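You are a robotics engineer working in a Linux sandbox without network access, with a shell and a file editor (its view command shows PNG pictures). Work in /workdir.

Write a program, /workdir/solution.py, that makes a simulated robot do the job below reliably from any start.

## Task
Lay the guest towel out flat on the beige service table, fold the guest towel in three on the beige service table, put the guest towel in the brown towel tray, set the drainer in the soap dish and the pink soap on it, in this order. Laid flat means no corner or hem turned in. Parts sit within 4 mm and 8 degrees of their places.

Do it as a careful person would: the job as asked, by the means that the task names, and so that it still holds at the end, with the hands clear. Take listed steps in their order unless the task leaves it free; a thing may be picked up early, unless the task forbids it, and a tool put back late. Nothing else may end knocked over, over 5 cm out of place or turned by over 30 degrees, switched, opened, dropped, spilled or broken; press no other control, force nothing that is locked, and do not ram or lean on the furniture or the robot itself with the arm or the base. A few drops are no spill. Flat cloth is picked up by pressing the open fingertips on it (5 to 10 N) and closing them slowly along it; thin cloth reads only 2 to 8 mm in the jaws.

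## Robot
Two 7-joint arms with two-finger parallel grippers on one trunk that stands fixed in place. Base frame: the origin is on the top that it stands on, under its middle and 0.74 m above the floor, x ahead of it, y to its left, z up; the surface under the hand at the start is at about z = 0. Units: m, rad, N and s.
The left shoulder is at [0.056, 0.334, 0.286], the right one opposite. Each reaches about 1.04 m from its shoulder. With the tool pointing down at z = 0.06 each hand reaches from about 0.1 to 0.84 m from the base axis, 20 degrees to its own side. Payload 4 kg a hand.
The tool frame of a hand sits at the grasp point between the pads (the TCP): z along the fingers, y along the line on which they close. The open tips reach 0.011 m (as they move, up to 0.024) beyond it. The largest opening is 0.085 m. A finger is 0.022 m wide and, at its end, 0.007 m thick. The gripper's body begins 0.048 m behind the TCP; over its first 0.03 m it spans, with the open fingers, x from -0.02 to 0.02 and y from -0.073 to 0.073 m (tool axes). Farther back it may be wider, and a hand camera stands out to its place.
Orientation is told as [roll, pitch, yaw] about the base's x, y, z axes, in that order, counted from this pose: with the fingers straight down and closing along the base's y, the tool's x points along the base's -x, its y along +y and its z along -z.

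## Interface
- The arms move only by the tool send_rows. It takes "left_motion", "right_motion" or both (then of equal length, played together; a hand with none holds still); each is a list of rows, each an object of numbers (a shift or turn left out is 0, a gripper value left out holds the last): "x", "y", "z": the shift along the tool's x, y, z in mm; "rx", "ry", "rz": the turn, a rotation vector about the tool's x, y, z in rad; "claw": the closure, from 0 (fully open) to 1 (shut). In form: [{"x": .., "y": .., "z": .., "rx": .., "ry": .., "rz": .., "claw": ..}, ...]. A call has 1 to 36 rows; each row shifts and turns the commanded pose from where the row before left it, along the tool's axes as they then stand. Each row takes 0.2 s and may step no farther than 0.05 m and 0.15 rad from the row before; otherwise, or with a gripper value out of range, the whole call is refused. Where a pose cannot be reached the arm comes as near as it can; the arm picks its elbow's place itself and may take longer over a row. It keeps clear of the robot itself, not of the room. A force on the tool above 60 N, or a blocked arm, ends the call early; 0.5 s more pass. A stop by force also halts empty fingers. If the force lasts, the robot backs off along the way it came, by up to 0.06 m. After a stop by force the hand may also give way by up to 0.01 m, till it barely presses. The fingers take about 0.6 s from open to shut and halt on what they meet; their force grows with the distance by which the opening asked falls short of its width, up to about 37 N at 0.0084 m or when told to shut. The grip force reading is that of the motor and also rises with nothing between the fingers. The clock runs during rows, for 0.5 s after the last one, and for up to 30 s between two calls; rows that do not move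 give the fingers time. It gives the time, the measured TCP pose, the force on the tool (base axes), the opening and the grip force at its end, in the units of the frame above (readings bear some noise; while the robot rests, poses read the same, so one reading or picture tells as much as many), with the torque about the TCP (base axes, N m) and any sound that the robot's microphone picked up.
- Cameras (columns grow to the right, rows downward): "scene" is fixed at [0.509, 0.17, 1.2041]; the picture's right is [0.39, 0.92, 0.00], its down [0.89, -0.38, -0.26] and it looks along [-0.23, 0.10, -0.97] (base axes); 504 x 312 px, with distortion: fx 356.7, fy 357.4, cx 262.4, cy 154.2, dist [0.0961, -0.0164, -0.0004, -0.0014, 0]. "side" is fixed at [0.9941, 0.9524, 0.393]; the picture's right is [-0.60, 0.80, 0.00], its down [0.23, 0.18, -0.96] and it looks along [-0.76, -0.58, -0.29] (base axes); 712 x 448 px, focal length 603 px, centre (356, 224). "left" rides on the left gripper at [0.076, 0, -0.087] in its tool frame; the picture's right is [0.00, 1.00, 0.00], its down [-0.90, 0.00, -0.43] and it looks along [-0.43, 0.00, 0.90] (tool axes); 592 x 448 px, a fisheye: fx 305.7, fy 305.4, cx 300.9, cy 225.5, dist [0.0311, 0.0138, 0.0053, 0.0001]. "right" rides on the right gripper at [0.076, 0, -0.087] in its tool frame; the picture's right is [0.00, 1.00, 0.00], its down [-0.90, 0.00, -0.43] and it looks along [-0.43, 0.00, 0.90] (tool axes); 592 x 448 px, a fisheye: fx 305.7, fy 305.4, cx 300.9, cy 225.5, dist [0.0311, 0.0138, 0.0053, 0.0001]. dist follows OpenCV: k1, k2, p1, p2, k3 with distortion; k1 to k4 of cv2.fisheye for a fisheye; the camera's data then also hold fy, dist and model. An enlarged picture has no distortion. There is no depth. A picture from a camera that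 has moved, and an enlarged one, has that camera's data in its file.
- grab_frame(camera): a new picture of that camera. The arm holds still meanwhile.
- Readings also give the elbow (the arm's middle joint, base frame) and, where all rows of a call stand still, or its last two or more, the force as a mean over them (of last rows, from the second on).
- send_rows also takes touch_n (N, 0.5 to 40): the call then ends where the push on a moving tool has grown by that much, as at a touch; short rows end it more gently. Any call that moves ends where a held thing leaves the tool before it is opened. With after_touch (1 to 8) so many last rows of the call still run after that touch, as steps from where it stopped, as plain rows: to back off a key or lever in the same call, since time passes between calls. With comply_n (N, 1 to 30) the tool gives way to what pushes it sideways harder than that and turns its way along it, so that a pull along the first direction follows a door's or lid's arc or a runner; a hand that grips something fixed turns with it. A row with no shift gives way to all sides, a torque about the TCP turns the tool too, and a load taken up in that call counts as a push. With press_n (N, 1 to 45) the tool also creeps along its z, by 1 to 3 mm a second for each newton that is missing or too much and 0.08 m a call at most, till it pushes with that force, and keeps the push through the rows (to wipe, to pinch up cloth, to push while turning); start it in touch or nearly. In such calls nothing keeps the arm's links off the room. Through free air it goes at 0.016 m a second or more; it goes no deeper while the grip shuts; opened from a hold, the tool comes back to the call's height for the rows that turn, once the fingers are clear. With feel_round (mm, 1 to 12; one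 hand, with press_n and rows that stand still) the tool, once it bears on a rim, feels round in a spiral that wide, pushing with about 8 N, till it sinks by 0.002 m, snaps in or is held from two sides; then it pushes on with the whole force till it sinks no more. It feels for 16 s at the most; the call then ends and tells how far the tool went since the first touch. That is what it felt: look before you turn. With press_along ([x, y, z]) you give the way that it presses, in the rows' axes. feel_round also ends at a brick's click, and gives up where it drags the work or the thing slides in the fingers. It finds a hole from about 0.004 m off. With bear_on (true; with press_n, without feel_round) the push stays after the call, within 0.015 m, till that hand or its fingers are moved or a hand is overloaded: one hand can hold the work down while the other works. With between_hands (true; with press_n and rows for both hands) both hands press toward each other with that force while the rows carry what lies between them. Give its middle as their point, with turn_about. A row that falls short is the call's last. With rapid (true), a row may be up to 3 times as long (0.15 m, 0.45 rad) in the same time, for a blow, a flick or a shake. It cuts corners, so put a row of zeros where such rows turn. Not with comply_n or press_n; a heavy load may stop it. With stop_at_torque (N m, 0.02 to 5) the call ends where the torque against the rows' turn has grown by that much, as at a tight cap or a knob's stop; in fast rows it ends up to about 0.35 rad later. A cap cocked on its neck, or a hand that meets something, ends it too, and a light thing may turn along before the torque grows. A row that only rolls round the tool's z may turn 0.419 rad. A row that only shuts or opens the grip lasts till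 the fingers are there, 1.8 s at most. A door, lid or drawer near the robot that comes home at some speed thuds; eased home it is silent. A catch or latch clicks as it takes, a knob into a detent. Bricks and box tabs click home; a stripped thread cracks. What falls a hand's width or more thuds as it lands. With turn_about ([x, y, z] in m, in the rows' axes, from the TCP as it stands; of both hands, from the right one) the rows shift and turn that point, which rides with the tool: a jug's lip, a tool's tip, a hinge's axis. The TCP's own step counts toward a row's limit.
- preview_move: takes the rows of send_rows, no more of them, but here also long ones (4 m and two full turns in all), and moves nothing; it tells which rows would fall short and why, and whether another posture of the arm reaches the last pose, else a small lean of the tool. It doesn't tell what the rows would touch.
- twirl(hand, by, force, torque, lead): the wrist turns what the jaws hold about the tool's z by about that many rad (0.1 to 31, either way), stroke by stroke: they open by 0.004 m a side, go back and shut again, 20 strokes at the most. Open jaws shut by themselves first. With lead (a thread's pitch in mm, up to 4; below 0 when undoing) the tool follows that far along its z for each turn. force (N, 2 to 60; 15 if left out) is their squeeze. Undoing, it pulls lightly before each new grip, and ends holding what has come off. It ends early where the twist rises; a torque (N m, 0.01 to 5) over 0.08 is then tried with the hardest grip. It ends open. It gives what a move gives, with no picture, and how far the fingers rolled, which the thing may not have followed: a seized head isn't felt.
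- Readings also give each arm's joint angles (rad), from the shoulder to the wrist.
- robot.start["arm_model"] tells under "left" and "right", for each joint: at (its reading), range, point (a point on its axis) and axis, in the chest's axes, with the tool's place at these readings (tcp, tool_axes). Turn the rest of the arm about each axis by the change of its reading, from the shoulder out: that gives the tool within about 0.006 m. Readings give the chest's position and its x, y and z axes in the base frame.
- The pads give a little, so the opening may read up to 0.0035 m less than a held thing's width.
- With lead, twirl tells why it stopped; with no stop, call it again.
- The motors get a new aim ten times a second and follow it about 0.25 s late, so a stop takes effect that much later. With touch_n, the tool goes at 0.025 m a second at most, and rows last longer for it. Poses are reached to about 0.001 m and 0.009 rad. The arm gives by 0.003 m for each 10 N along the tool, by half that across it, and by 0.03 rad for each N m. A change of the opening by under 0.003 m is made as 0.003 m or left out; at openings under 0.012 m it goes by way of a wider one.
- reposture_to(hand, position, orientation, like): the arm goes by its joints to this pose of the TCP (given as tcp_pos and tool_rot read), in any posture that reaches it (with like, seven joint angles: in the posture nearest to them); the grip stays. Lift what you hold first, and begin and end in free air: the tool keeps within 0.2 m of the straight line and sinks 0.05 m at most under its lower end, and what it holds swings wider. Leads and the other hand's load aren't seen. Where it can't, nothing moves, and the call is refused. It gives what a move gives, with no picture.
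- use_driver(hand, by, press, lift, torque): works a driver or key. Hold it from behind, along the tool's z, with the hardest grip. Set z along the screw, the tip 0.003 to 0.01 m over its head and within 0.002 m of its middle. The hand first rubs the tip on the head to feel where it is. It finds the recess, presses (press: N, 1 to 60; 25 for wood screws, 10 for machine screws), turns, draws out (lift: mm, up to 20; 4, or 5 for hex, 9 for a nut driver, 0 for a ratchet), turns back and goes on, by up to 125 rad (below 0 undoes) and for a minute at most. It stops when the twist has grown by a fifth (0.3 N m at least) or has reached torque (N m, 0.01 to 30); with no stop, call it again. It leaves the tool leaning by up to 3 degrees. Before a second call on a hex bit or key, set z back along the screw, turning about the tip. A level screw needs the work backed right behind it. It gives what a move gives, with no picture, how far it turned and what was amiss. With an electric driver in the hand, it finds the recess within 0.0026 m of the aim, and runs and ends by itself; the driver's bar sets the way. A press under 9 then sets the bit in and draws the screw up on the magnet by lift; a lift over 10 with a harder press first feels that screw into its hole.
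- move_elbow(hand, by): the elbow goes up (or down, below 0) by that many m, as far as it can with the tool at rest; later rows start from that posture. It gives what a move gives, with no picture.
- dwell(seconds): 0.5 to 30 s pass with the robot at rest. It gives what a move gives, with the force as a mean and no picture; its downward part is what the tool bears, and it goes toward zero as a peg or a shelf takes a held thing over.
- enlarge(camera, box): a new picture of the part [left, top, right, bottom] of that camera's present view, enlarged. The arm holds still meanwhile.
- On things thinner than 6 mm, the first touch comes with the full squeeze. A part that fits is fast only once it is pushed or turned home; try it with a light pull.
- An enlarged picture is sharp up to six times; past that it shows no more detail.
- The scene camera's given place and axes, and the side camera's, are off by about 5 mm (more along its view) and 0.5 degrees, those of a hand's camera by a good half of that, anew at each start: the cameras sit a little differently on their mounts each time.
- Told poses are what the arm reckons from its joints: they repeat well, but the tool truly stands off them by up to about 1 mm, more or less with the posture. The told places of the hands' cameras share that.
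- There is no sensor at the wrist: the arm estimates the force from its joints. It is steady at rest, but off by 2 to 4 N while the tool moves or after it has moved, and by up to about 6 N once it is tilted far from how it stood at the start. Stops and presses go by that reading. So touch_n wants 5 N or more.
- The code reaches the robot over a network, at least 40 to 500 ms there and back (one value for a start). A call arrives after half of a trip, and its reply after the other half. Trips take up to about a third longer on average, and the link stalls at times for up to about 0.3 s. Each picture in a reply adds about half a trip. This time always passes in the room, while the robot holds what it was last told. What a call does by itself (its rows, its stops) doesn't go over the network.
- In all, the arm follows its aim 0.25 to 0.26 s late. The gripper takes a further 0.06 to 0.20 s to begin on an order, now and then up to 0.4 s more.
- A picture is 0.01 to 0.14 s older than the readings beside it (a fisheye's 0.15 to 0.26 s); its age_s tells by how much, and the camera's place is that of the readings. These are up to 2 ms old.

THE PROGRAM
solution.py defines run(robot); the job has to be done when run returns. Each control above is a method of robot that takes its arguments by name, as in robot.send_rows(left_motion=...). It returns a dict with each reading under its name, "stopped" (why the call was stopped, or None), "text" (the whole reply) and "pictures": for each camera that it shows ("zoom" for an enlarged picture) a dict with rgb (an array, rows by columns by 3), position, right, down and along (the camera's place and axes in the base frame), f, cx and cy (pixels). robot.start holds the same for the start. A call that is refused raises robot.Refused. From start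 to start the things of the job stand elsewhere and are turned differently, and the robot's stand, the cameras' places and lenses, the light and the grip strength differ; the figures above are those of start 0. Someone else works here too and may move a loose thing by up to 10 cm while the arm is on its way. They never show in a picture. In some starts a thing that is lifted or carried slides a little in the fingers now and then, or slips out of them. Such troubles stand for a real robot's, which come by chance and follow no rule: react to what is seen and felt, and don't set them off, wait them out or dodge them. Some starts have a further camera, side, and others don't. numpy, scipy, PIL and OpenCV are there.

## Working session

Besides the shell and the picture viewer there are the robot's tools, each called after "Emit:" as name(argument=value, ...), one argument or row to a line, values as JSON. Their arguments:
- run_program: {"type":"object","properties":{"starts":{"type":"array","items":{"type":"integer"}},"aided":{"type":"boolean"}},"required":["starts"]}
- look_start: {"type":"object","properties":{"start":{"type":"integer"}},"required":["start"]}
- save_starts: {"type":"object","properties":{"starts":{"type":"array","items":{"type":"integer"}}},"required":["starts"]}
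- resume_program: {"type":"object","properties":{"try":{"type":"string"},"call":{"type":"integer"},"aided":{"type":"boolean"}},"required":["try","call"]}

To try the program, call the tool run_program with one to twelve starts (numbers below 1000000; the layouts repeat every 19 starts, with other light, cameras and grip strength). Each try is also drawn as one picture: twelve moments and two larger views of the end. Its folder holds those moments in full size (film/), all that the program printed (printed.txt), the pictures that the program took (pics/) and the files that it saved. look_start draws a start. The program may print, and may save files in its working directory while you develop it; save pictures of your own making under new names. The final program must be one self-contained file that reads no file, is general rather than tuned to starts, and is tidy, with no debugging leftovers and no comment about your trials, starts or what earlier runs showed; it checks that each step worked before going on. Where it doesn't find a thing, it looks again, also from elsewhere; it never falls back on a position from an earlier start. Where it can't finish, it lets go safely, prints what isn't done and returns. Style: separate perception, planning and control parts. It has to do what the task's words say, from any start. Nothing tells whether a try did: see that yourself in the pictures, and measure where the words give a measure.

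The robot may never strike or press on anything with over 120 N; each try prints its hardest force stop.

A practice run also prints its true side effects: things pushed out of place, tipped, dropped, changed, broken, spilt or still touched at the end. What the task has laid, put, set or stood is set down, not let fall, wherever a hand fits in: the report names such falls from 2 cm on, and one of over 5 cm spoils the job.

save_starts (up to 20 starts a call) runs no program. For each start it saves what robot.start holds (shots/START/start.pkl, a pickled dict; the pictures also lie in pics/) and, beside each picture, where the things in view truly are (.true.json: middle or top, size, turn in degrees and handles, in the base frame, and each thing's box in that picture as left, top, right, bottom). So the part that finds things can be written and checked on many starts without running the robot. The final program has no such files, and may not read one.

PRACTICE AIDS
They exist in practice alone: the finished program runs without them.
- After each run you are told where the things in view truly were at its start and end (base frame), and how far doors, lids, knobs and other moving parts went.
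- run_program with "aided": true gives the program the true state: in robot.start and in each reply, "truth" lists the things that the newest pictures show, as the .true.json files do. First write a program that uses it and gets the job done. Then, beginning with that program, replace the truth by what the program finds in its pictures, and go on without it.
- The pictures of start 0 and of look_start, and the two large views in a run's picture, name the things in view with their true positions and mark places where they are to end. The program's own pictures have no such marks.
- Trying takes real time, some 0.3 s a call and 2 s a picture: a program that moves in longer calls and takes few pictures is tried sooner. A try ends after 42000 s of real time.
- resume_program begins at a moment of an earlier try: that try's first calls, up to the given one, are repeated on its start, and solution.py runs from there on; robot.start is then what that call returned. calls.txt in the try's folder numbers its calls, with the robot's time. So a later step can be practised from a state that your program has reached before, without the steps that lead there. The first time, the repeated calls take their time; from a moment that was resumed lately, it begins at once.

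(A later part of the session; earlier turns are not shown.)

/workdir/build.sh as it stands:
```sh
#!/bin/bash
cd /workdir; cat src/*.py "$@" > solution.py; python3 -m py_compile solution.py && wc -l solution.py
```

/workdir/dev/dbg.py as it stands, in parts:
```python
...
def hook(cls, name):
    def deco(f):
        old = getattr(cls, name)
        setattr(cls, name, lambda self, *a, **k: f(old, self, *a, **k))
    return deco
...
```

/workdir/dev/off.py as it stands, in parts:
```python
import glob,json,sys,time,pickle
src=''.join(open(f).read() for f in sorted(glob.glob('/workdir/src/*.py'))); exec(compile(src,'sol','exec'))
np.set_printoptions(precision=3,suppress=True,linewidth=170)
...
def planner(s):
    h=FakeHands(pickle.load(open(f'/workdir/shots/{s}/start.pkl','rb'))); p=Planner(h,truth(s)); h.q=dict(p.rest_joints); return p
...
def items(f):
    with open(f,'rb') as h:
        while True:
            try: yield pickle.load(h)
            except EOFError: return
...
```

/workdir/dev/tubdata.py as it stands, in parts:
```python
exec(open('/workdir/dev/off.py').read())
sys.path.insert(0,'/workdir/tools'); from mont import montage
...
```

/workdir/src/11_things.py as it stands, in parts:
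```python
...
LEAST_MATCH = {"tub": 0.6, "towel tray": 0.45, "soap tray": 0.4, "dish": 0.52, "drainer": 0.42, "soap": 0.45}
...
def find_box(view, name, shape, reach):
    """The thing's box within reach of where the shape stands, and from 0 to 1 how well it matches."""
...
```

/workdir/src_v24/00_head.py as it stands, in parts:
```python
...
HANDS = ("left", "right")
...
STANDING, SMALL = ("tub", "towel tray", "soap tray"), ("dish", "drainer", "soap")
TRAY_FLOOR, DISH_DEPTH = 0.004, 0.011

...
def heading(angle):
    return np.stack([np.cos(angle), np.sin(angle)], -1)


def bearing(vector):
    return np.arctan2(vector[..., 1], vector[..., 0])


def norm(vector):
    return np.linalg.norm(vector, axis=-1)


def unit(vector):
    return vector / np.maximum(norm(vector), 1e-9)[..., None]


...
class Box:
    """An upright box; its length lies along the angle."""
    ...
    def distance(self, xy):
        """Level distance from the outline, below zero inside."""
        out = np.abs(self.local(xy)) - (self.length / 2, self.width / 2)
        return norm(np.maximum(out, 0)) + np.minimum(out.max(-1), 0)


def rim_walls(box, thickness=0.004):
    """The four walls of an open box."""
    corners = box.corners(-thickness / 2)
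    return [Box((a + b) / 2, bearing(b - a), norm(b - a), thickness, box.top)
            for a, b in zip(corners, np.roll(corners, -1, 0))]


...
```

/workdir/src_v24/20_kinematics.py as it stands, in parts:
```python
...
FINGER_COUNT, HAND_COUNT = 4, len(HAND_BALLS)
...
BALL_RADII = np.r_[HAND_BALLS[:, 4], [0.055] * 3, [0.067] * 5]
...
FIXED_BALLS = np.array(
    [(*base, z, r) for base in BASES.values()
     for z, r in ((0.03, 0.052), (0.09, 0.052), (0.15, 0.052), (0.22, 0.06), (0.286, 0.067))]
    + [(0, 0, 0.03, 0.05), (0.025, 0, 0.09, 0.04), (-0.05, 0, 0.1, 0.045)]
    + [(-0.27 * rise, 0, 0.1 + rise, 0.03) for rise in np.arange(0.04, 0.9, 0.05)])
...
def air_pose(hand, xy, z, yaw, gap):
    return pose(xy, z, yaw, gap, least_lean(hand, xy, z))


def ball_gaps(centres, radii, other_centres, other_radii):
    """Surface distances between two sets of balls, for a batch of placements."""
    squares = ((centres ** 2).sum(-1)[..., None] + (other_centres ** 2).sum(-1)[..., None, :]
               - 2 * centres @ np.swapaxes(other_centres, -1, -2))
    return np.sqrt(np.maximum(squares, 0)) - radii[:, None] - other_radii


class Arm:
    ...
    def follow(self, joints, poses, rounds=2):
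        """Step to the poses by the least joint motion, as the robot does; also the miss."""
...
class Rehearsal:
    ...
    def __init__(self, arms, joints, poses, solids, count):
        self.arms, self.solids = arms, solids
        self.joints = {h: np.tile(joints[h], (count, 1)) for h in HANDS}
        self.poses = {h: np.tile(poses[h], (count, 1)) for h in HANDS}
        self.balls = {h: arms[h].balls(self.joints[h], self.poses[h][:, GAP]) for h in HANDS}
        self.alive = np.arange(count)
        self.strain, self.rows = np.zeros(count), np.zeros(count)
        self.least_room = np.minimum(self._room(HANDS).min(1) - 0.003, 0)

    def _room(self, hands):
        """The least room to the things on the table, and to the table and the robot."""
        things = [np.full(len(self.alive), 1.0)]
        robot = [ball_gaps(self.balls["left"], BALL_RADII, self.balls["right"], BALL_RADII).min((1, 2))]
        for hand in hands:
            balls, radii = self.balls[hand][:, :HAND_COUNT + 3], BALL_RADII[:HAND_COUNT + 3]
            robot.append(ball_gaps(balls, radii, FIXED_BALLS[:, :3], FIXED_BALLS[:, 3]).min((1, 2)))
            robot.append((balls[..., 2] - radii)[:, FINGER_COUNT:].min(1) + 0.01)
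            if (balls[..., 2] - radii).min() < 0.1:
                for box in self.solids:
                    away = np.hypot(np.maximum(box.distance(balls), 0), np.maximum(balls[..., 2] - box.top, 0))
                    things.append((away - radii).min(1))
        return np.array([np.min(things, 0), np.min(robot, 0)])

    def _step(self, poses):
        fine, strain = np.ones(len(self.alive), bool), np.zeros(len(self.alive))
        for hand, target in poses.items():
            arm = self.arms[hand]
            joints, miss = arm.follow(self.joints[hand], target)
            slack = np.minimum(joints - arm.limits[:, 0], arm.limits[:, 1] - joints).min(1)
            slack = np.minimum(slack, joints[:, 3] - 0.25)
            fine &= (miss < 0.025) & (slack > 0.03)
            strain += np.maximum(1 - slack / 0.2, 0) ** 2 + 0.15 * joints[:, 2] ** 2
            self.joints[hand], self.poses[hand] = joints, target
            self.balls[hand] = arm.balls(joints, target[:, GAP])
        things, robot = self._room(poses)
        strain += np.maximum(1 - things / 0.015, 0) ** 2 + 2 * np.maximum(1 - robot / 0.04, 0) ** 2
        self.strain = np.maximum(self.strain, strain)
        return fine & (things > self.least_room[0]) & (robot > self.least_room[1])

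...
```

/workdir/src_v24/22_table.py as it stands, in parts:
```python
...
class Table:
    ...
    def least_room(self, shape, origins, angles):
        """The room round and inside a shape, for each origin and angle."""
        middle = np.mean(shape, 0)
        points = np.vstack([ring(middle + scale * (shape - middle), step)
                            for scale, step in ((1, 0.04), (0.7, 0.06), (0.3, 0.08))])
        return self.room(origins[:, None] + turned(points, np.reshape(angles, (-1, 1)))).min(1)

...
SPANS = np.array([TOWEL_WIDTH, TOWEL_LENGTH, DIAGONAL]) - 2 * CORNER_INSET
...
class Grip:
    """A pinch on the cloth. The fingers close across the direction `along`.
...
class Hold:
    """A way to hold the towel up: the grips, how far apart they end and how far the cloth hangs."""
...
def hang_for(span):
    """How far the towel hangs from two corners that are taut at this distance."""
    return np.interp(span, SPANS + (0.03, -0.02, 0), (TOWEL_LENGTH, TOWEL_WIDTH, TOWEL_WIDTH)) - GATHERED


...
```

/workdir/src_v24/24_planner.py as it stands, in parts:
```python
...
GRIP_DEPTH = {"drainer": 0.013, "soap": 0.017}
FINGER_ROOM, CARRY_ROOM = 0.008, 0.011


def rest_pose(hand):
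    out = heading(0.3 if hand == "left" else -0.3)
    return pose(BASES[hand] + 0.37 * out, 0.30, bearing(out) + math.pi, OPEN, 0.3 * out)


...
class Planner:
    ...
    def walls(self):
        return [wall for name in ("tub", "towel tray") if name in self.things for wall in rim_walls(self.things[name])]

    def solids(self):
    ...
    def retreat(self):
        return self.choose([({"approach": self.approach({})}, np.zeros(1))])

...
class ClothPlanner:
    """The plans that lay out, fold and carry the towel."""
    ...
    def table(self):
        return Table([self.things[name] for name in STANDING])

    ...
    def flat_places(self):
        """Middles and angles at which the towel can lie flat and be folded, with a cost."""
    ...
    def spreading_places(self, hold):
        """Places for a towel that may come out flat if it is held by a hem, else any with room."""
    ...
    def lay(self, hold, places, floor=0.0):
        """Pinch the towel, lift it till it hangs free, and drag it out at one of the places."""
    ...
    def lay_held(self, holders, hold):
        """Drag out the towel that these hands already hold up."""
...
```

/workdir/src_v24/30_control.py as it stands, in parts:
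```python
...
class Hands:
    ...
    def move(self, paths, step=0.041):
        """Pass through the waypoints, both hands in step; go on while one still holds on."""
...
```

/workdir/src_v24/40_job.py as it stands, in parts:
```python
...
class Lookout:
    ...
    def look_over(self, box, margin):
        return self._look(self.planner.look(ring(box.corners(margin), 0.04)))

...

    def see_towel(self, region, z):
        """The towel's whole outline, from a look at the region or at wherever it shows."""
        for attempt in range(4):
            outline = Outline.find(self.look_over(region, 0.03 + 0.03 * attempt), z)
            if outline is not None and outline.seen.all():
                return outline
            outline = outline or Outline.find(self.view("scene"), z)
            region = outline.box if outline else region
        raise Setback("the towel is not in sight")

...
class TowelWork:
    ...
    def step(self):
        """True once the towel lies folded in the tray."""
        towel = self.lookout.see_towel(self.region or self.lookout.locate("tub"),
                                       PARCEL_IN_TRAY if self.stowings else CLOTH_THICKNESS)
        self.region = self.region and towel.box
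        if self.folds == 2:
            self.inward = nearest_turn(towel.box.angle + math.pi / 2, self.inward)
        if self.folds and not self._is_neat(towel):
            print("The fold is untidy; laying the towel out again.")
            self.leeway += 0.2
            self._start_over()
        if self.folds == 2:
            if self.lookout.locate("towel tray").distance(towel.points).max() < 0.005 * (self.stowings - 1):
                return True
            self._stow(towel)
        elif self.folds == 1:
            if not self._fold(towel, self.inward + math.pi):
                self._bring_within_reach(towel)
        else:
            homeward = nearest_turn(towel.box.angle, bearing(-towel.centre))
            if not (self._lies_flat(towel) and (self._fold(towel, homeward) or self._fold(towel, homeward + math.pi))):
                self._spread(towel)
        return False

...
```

View /workdir/view/m1.jpg

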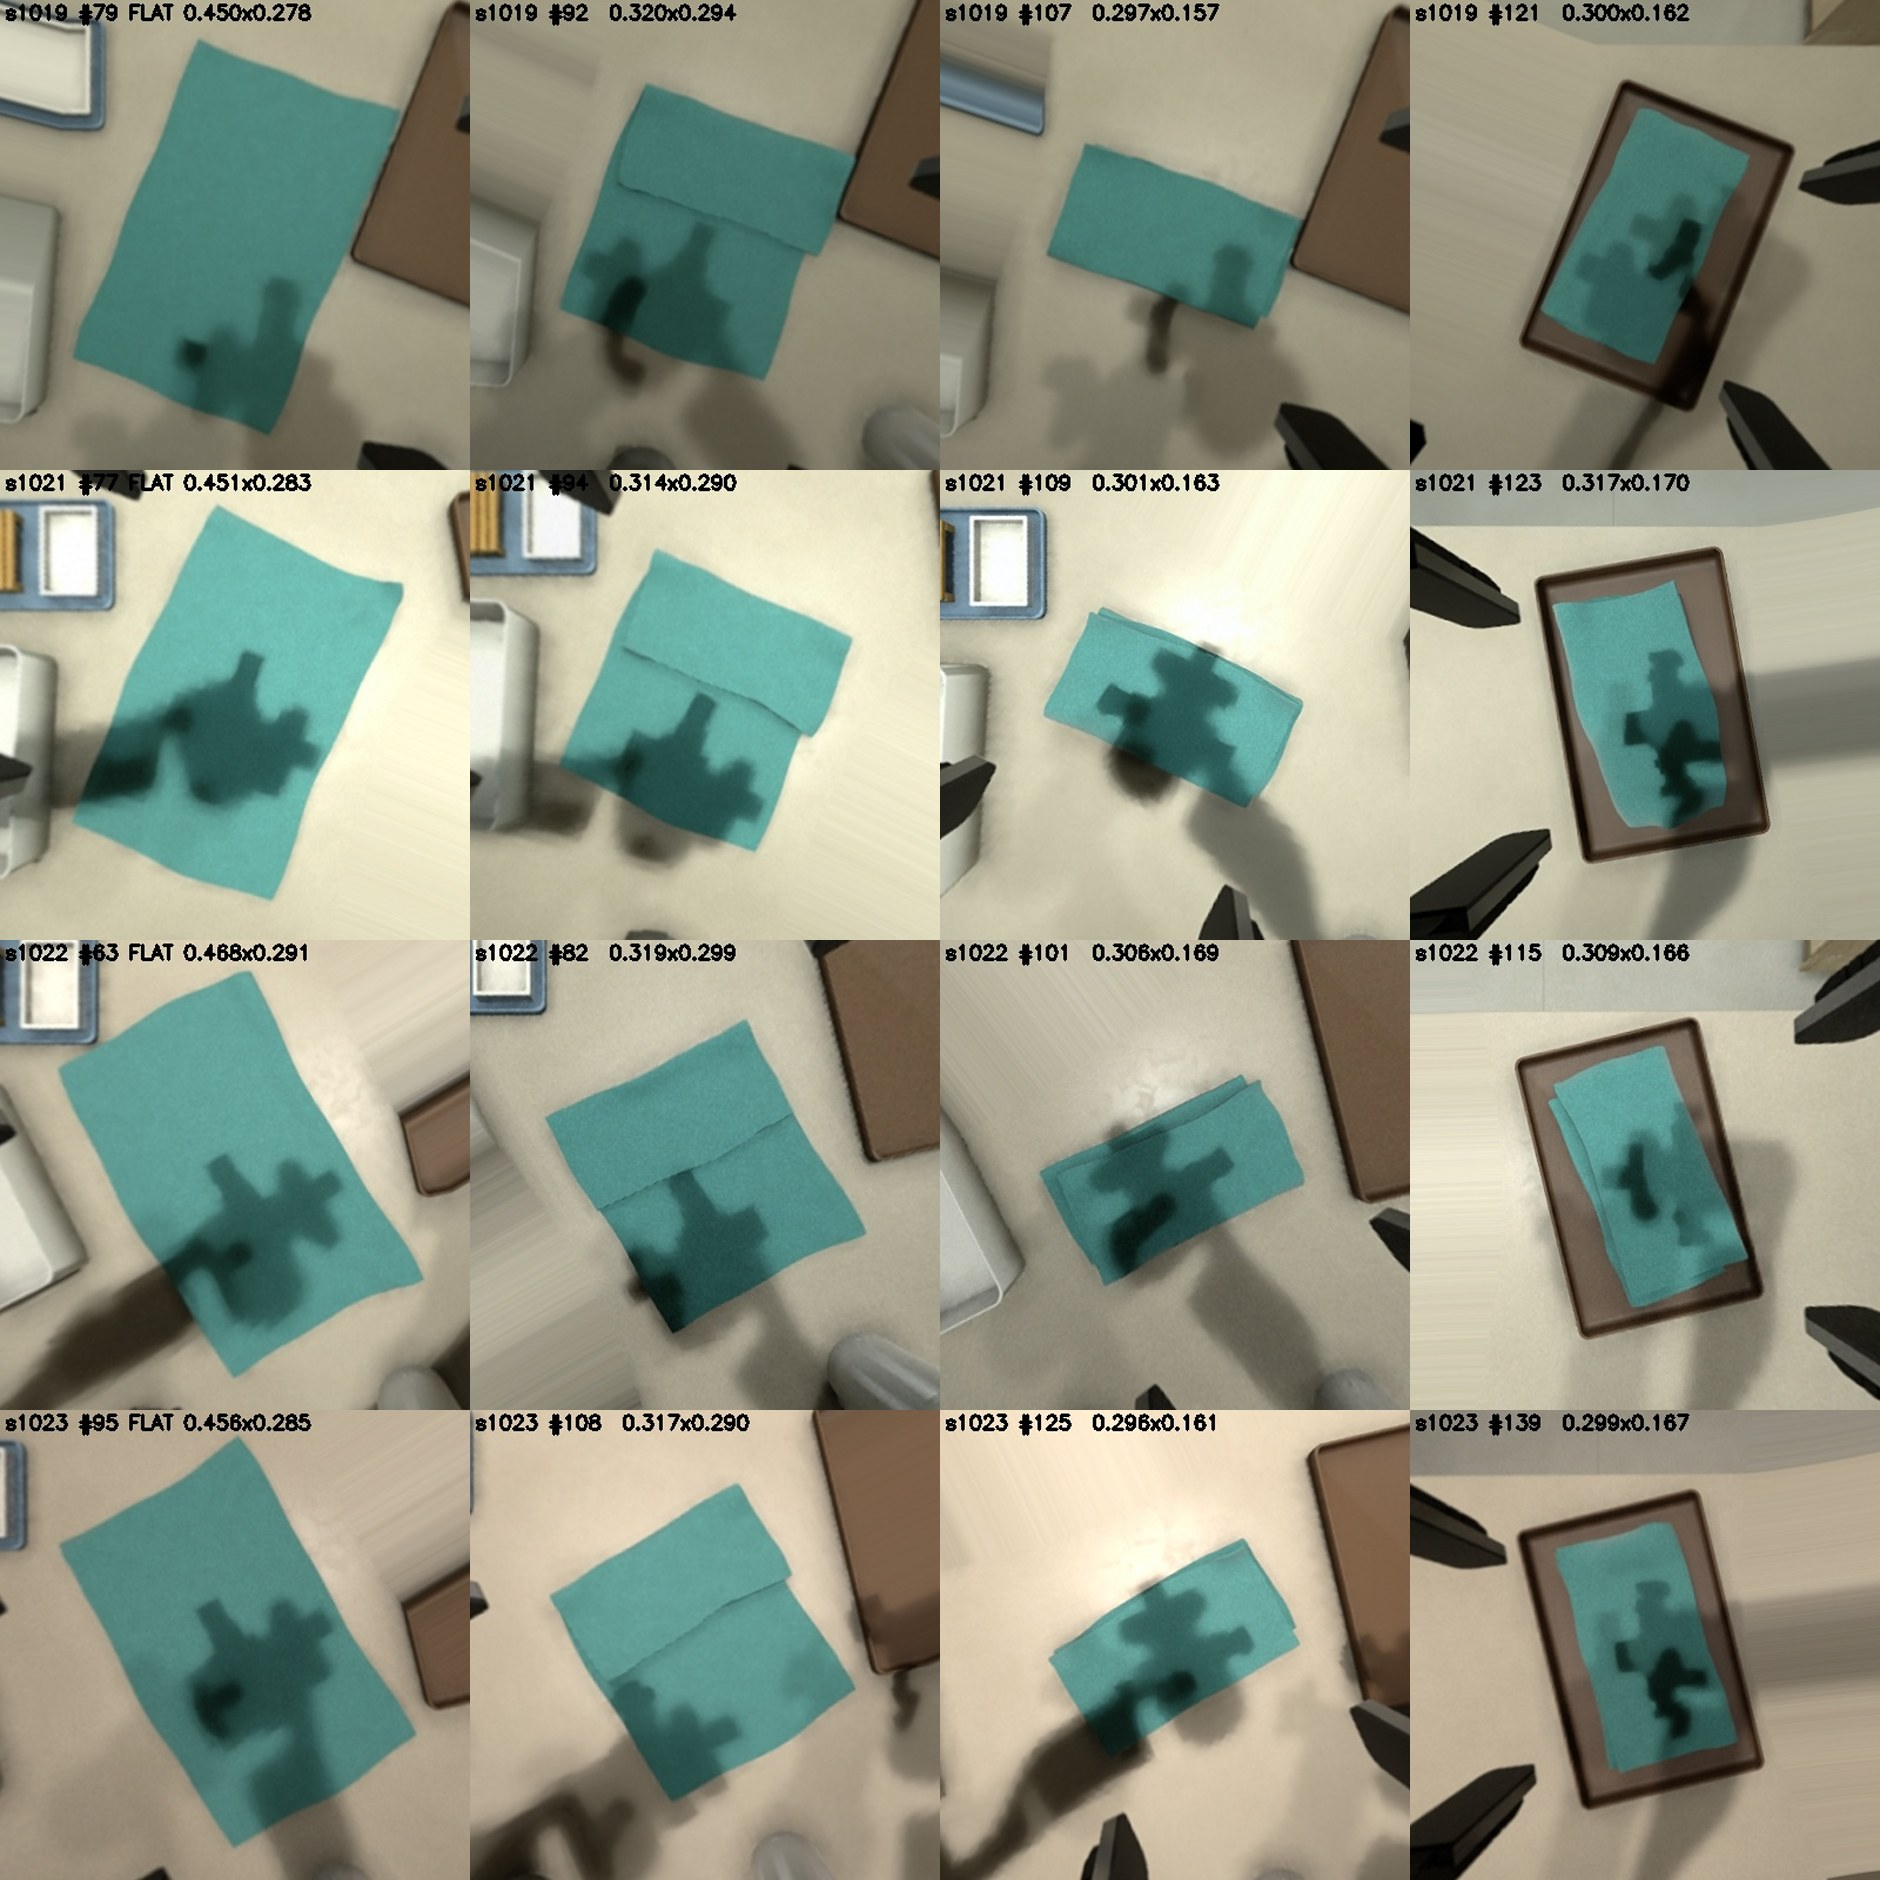

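View /workdir/view/m2.jpg

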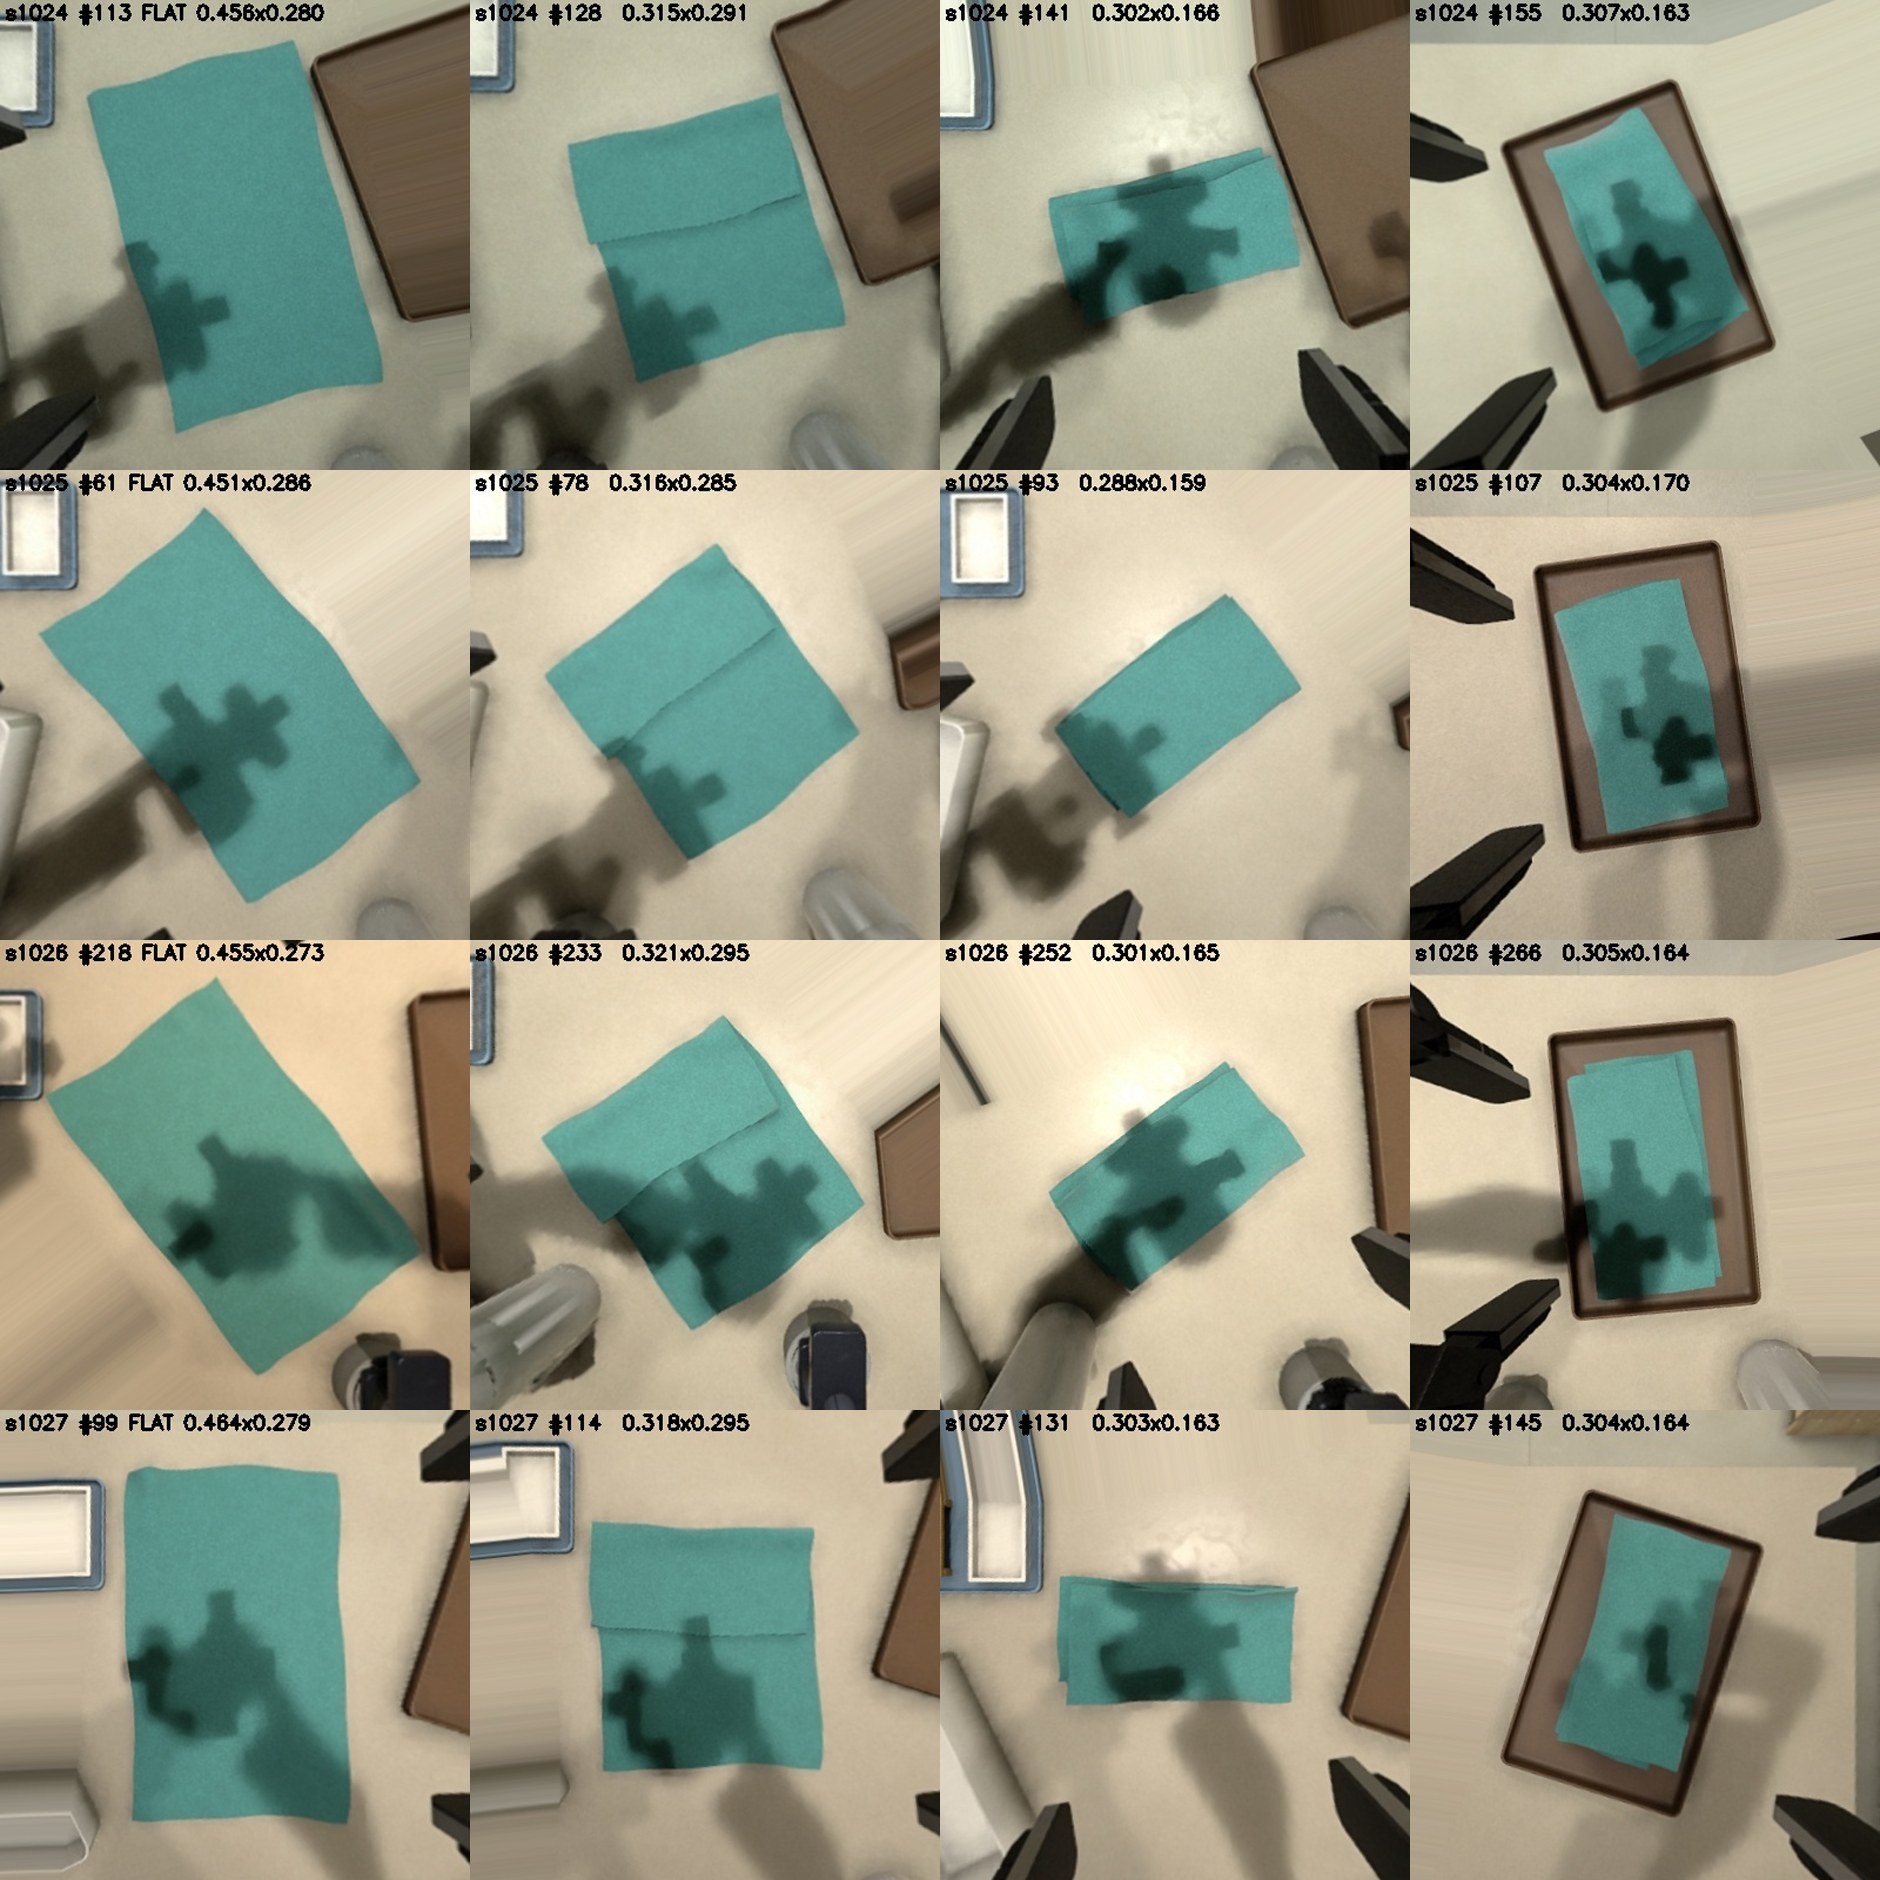

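View /workdir/view/m3.jpg

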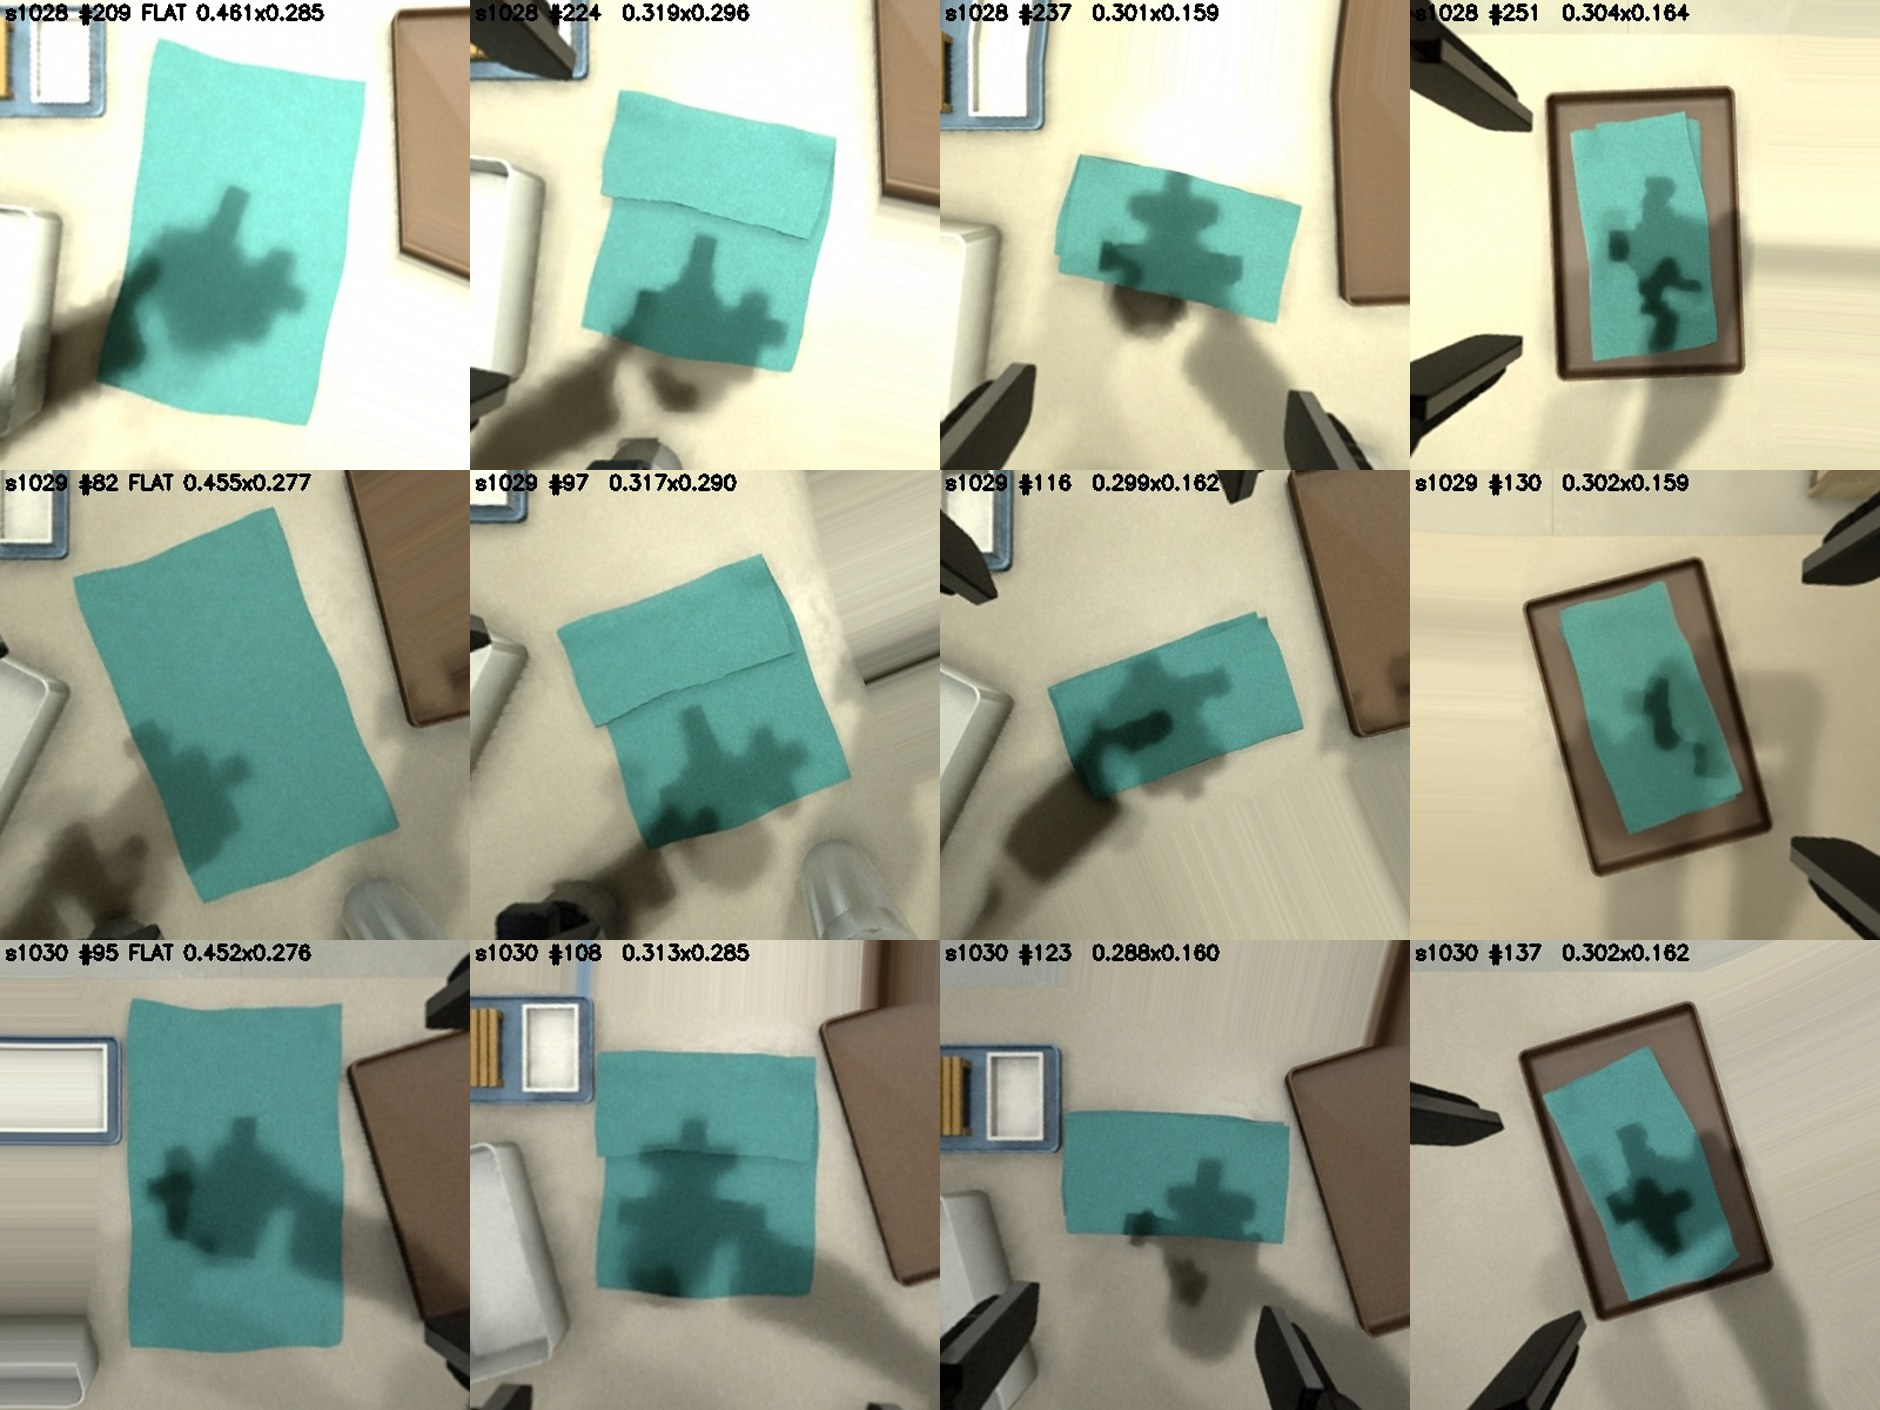

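```bash
cd /workdir; python3 - <<'EOF'
def sub(p,a,b):
    s=open(p).read(); assert s.count(a)==1,(p,a,s.count(a)); open(p,'w').write(s.replace(a,b))
sub('src/00_head.py','''def rim_walls(box, thickness=0.004):
    """The four walls of an open box."""
    corners = box.corners(-thickness / 2)
    return [Box((a + b) / 2, bearing(b - a), norm(b - a), thickness, box.top)
            for a, b in zip(corners, np.roll(corners, -1, 0))]
''','''def rim_walls(box, margin=0.0):
    """The four walls of an open box, grown outwards and upwards by a margin."""
    thickness = WALL + margin
    corners = box.corners(margin - thickness / 2)
    return [Box((a + b) / 2, bearing(b - a), norm(b - a) + thickness, thickness, box.top + margin)
            for a, b in zip(corners, np.roll(corners, -1, 0))]
''')
sub('src/00_head.py','TRAY_FLOOR, DISH_DEPTH = 0.004, 0.011','TRAY_FLOOR, DISH_DEPTH, WALL = 0.004, 0.011, 0.004')
sub('src/24_planner.py','''        return [wall for name in ("tub", "towel tray") if name in self.things for wall in rim_walls(self.things[name])]
''','''        return [wall for name, margin in WALL_MARGINS.items() if name in self.things
                for wall in rim_walls(self.things[name], margin)]
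''')
sub('src/24_planner.py','''FINGER_ROOM, CARRY_ROOM = 0.008, 0.011
''','''FINGER_ROOM, CARRY_ROOM = 0.008, 0.011
WALL_MARGINS = {"tub": 0.007, "towel tray": 0.0}
''')
sub('src/20_kinematics.py','''        self.least_room = np.minimum(self._room(HANDS).min(1) - 0.003, 0)

    def _room(self, hands):
        """The least room to the things on the table, and to the table and the robot."""
        things = [np.full(len(self.alive), 1.0)]
        robot = [ball_gaps(self.balls["left"], BALL_RADII, self.balls["right"], BALL_RADII).min((1, 2))]
        for hand in hands:
            balls, radii = self.balls[hand][:, :HAND_COUNT + 3], BALL_RADII[:HAND_COUNT + 3]
            robot.append(ball_gaps(balls, radii, FIXED_BALLS[:, :3], FIXED_BALLS[:, 3]).min((1, 2)))
            robot.append((balls[..., 2] - radii)[:, FINGER_COUNT:].min(1) + 0.01)
            if (balls[..., 2] - radii).min() < 0.1:
                for box in self.solids:
                    away = np.hypot(np.maximum(box.distance(balls), 0), np.maximum(balls[..., 2] - box.top, 0))
                    things.append((away - radii).min(1))
        return np.array([np.min(things, 0), np.min(robot, 0)])

    def _step(self, poses):
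        fine, strain = np.ones(len(self.alive), bool), np.zeros(len(self.alive))
''','''        self.least_room = np.minimum(self._room(self.balls).min(1) - 0.003, 0)

    def _room(self, before):
        """The least room to the things on the table, on the way from these balls, and to the table and the robot."""
        things, radii = np.ones(len(self.alive)), BALL_RADII[:HAND_COUNT + 3]
        robot = [ball_gaps(self.balls["left"], BALL_RADII, self.balls["right"], BALL_RADII).min((1, 2))]
        for hand in before:
            balls = self.balls[hand][:, :len(radii)]
            robot.append(ball_gaps(balls, radii, FIXED_BALLS[:, :3], FIXED_BALLS[:, 3]).min((1, 2)))
            robot.append((balls[..., Z] - radii)[:, FINGER_COUNT:].min(1) + 0.01)
            swept = np.linspace(balls, before[hand][:, :len(radii)], 3, endpoint=False)
            low = np.nonzero(swept[..., Z] - radii < 0.1)
            centres = swept[low]
            gaps = [np.hypot(np.maximum(box.distance(centres), 0), np.maximum(centres[:, Z] - box.top, 0))
                    for box in self.solids]
            np.minimum.at(things, low[1], np.min(gaps, 0, initial=1.0) - radii[low[2]])
        return np.array([things, np.min(robot, 0)])

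    def _step(self, poses):
        fine, strain = np.ones(len(self.alive), bool), np.zeros(len(self.alive))
        before = {hand: self.balls[hand] for hand in poses}
''')
sub('src/20_kinematics.py','things, robot = self._room(poses)','things, robot = self._room(before)')
sub('src/40_job.py','''    def see_towel(self, region, z):''','''    def follow_tub(self):
        """Measure the emptied tub anew, since the towel can drag it along. Where it is hidden, it stays as it was."""
        tub = self.things["tub"]
        box, match = find_box(self.look_over(tub, 0.04), "tub", tub, 0.12)
        if match > LEAST_MATCH["tub"]:
            self.things["tub"] = replace(tub, centre=box.centre, angle=box.angle)

    def see_towel(self, region, z):''')
sub('src/40_job.py','''        """True once the towel lies folded in the tray."""
''','''        """True once the towel lies folded in the tray."""
        if self.region and self.folds < 2:
            self.lookout.follow_tub()
''')
EOF
cat > dev/tubhook.py <<'EOF'

@hook(TowelWork, 'step')
def _(old, self):
    if self.region is None:
        return old(self)
    L = self.lookout
    for k in range(3):
        est = self.things['tub']; log('TUB before', err(est, 'tub')); L.follow_tub(); log('TUB after', err(self.things['tub'], 'tub'))
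        L.see_towel(self.region, 0.005)
        if k == 1: self.hands.move(L.planner.retreat()['approach'])
    return True
@hook(SoapWork, 'step')
def _(old, self): return True
EOF
cat > dev/t_plan.py <<'EOF'
# compares the plans of two source trees on the logged looks
import sys,glob
tree=sys.argv[1]
exec(open('/workdir/dev/off.py').read().replace('/workdir/src/',f'/workdir/{tree}/'))
out=[]
for s in range(19):
    p=planner(s); c=ClothPlanner(p); t0=time.time()
    C,A,K=c.flat_places(); t1=time.time()-t0
    row=[s,round(t1,1),int((K<6).sum()),round(K.min(),2)]
    tub=p.things['tub']
    for off in (0.05,-0.05):
        h=Hold((Grip(tub.centre+off*heading(tub.angle),tub.angle+math.pi/2,gap=0.07),),0.0,0.38,pile=0.05,drop=0.035)
        row.append(c.lay(h,c.spreading_places(h)) is not None)
    for span in SPANS-0.006:
        hold=Hold((),span,hang_for(span),neat=True); P=c.spreading_places(hold)
        mid=np.array([0.35,0.0]); 
        for hand,sg in (('left',1),('right',-1)):
            xy=mid+[0,sg*span/2]; q=air_pose(hand,xy,0.33,math.pi*(1-sg*0.5),0.0); p.hands.aim[hand]=q
            j=p.rest_joints[hand][None]
            for x in np.linspace(rest_pose(hand),q,12): j,_=p.arms[hand].follow(j,x[None])
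            p.hands.q[hand]=j[0]
        t0=time.time(); plan=c.lay_held(HANDS,hold)
        if plan is None: row.append(None); continue
        a,b=(plan['carry'][h] for h in HANDS); way=unit(a[-1,:2]-a[-2,:2]+b[-1,:2]-b[-2,:2])
        row.append((round(float(c.table().least_room(hold.footprint,((a[-1,:2]+b[-1,:2])/2)[None],bearing(way))[0]),3),round(time.time()-t0,1)))
    print(*row,flush=True)
EOF
(python3 dev/t_plan.py src_v24 > /tmp/a.txt 2>&1 &  python3 dev/t_plan.py src > /tmp/b.txt 2>&1; wait); paste -d'\n' /tmp/a.txt /tmp/b.txt
```

```text
0 9.1 39 2.12 True True (-0.004, 0.1) (0.01, 0.1) (0.015, 0.3)
0 8.4 39 2.12 True True (-0.004, 0.2) (0.01, 0.2) (0.015, 0.4)
1 8.9 93 0.49 True True (0.026, 0.1) (0.025, 0.1) (0.045, 0.4)
1 8.3 92 0.49 True True (0.021, 0.2) (0.01, 0.2) (0.045, 0.4)
2 8.2 85 0.58 True True (0.028, 0.1) (0.015, 0.2) (0.043, 0.3)
2 7.7 82 0.58 True True (0.028, 0.2) (0.015, 0.2) (0.043, 0.3)
3 7.4 91 0.55 True True (0.025, 0.1) (0.03, 0.1) (0.014, 0.3)
3 7.3 87 0.6 True True (0.025, 0.1) (0.03, 0.1) (0.014, 0.3)
4 6.7 60 0.66 True True (0.013, 0.1) (0.006, 0.1) (0.033, 0.3)
4 6.4 59 0.71 True True (0.013, 0.1) (0.006, 0.1) (0.033, 0.3)
5 7.7 71 0.34 True True (0.027, 0.1) (0.001, 0.1) (0.009, 0.3)
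5 7.0 62 0.34 True True (0.027, 0.1) (0.001, 0.1) (0.009, 0.3)
6 7.0 88 0.55 True True (0.022, 0.1) (0.021, 0.1) (0.046, 0.3)
6 6.5 87 0.6 True True (0.022, 0.1) (0.037, 0.1) (0.034, 0.3)
7 6.8 85 0.55 True True (0.025, 0.1) (0.017, 0.1) (0.037, 0.3)
7 6.3 78 0.55 True True (0.025, 0.1) (0.017, 0.1) (0.037, 0.3)
8 7.7 49 0.95 True True (0.012, 0.1) (-0.006, 0.1) (0.003, 0.3)
8 6.9 35 1.69 True True (0.005, 0.1) (-0.011, 0.1) (0.003, 0.3)
9 8.2 73 0.35 True True (0.029, 0.1) (0.016, 0.1) (0.022, 0.3)
9 7.2 62 0.35 True True (0.029, 0.1) (0.016, 0.1) (0.022, 0.3)
10 7.4 77 0.49 True True (0.015, 0.1) (0.015, 0.1) (0.012, 0.3)
10 6.6 66 0.82 True True (0.02, 0.1) (0.015, 0.1) (0.012, 0.3)
11 7.8 92 0.47 True True (0.019, 0.1) (0.019, 0.2) (0.034, 0.3)
11 7.0 90 0.64 True True (0.027, 0.1) (0.019, 0.2) (0.034, 0.3)
12 7.2 77 0.57 True True (0.028, 0.1) (0.006, 0.1) (0.03, 0.3)
12 6.5 76 0.57 True True (0.028, 0.1) (0.006, 0.1) (0.03, 0.3)
13 6.9 66 0.55 True True (0.025, 0.1) (0.015, 0.1) (0.032, 0.3)
13 6.2 63 0.55 True True (0.025, 0.2) (0.015, 0.1) (0.032, 0.3)
14 7.8 94 0.4 True True (0.045, 0.1) (0.037, 0.1) (0.063, 0.3)
14 6.8 91 0.4 True True (0.045, 0.2) (0.037, 0.2) (0.063, 0.3)
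15 7.5 85 0.48 True True (0.022, 0.1) (0.015, 0.1) (0.028, 0.3)
15 6.9 79 0.48 True True (0.022, 0.2) (0.015, 0.1) (0.028, 0.3)
16 8.0 92 0.49 True True (0.036, 0.1) (0.02, 0.1) (0.046, 0.3)
16 7.1 88 0.49 True True (0.036, 0.2) (0.02, 0.1) (0.046, 0.3)
17 7.5 87 0.55 True True (0.021, 0.1) (0.025, 0.1) (0.05, 0.3)
17 7.0 86 0.55 True True (0.021, 0.2) (0.025, 0.1) (0.05, 0.3)
18 8.0 107 0.4 True True (0.048, 0.1) (0.027, 0.1) (0.047, 0.3)
18 7.3 104 0.4 True True (0.048, 0.2) (0.017, 0.2) (0.047, 0.3)
```

```bash
cd /workdir; ./build.sh dev/dbg.py dev/tubhook.py
```

```text
1962 solution.py
```

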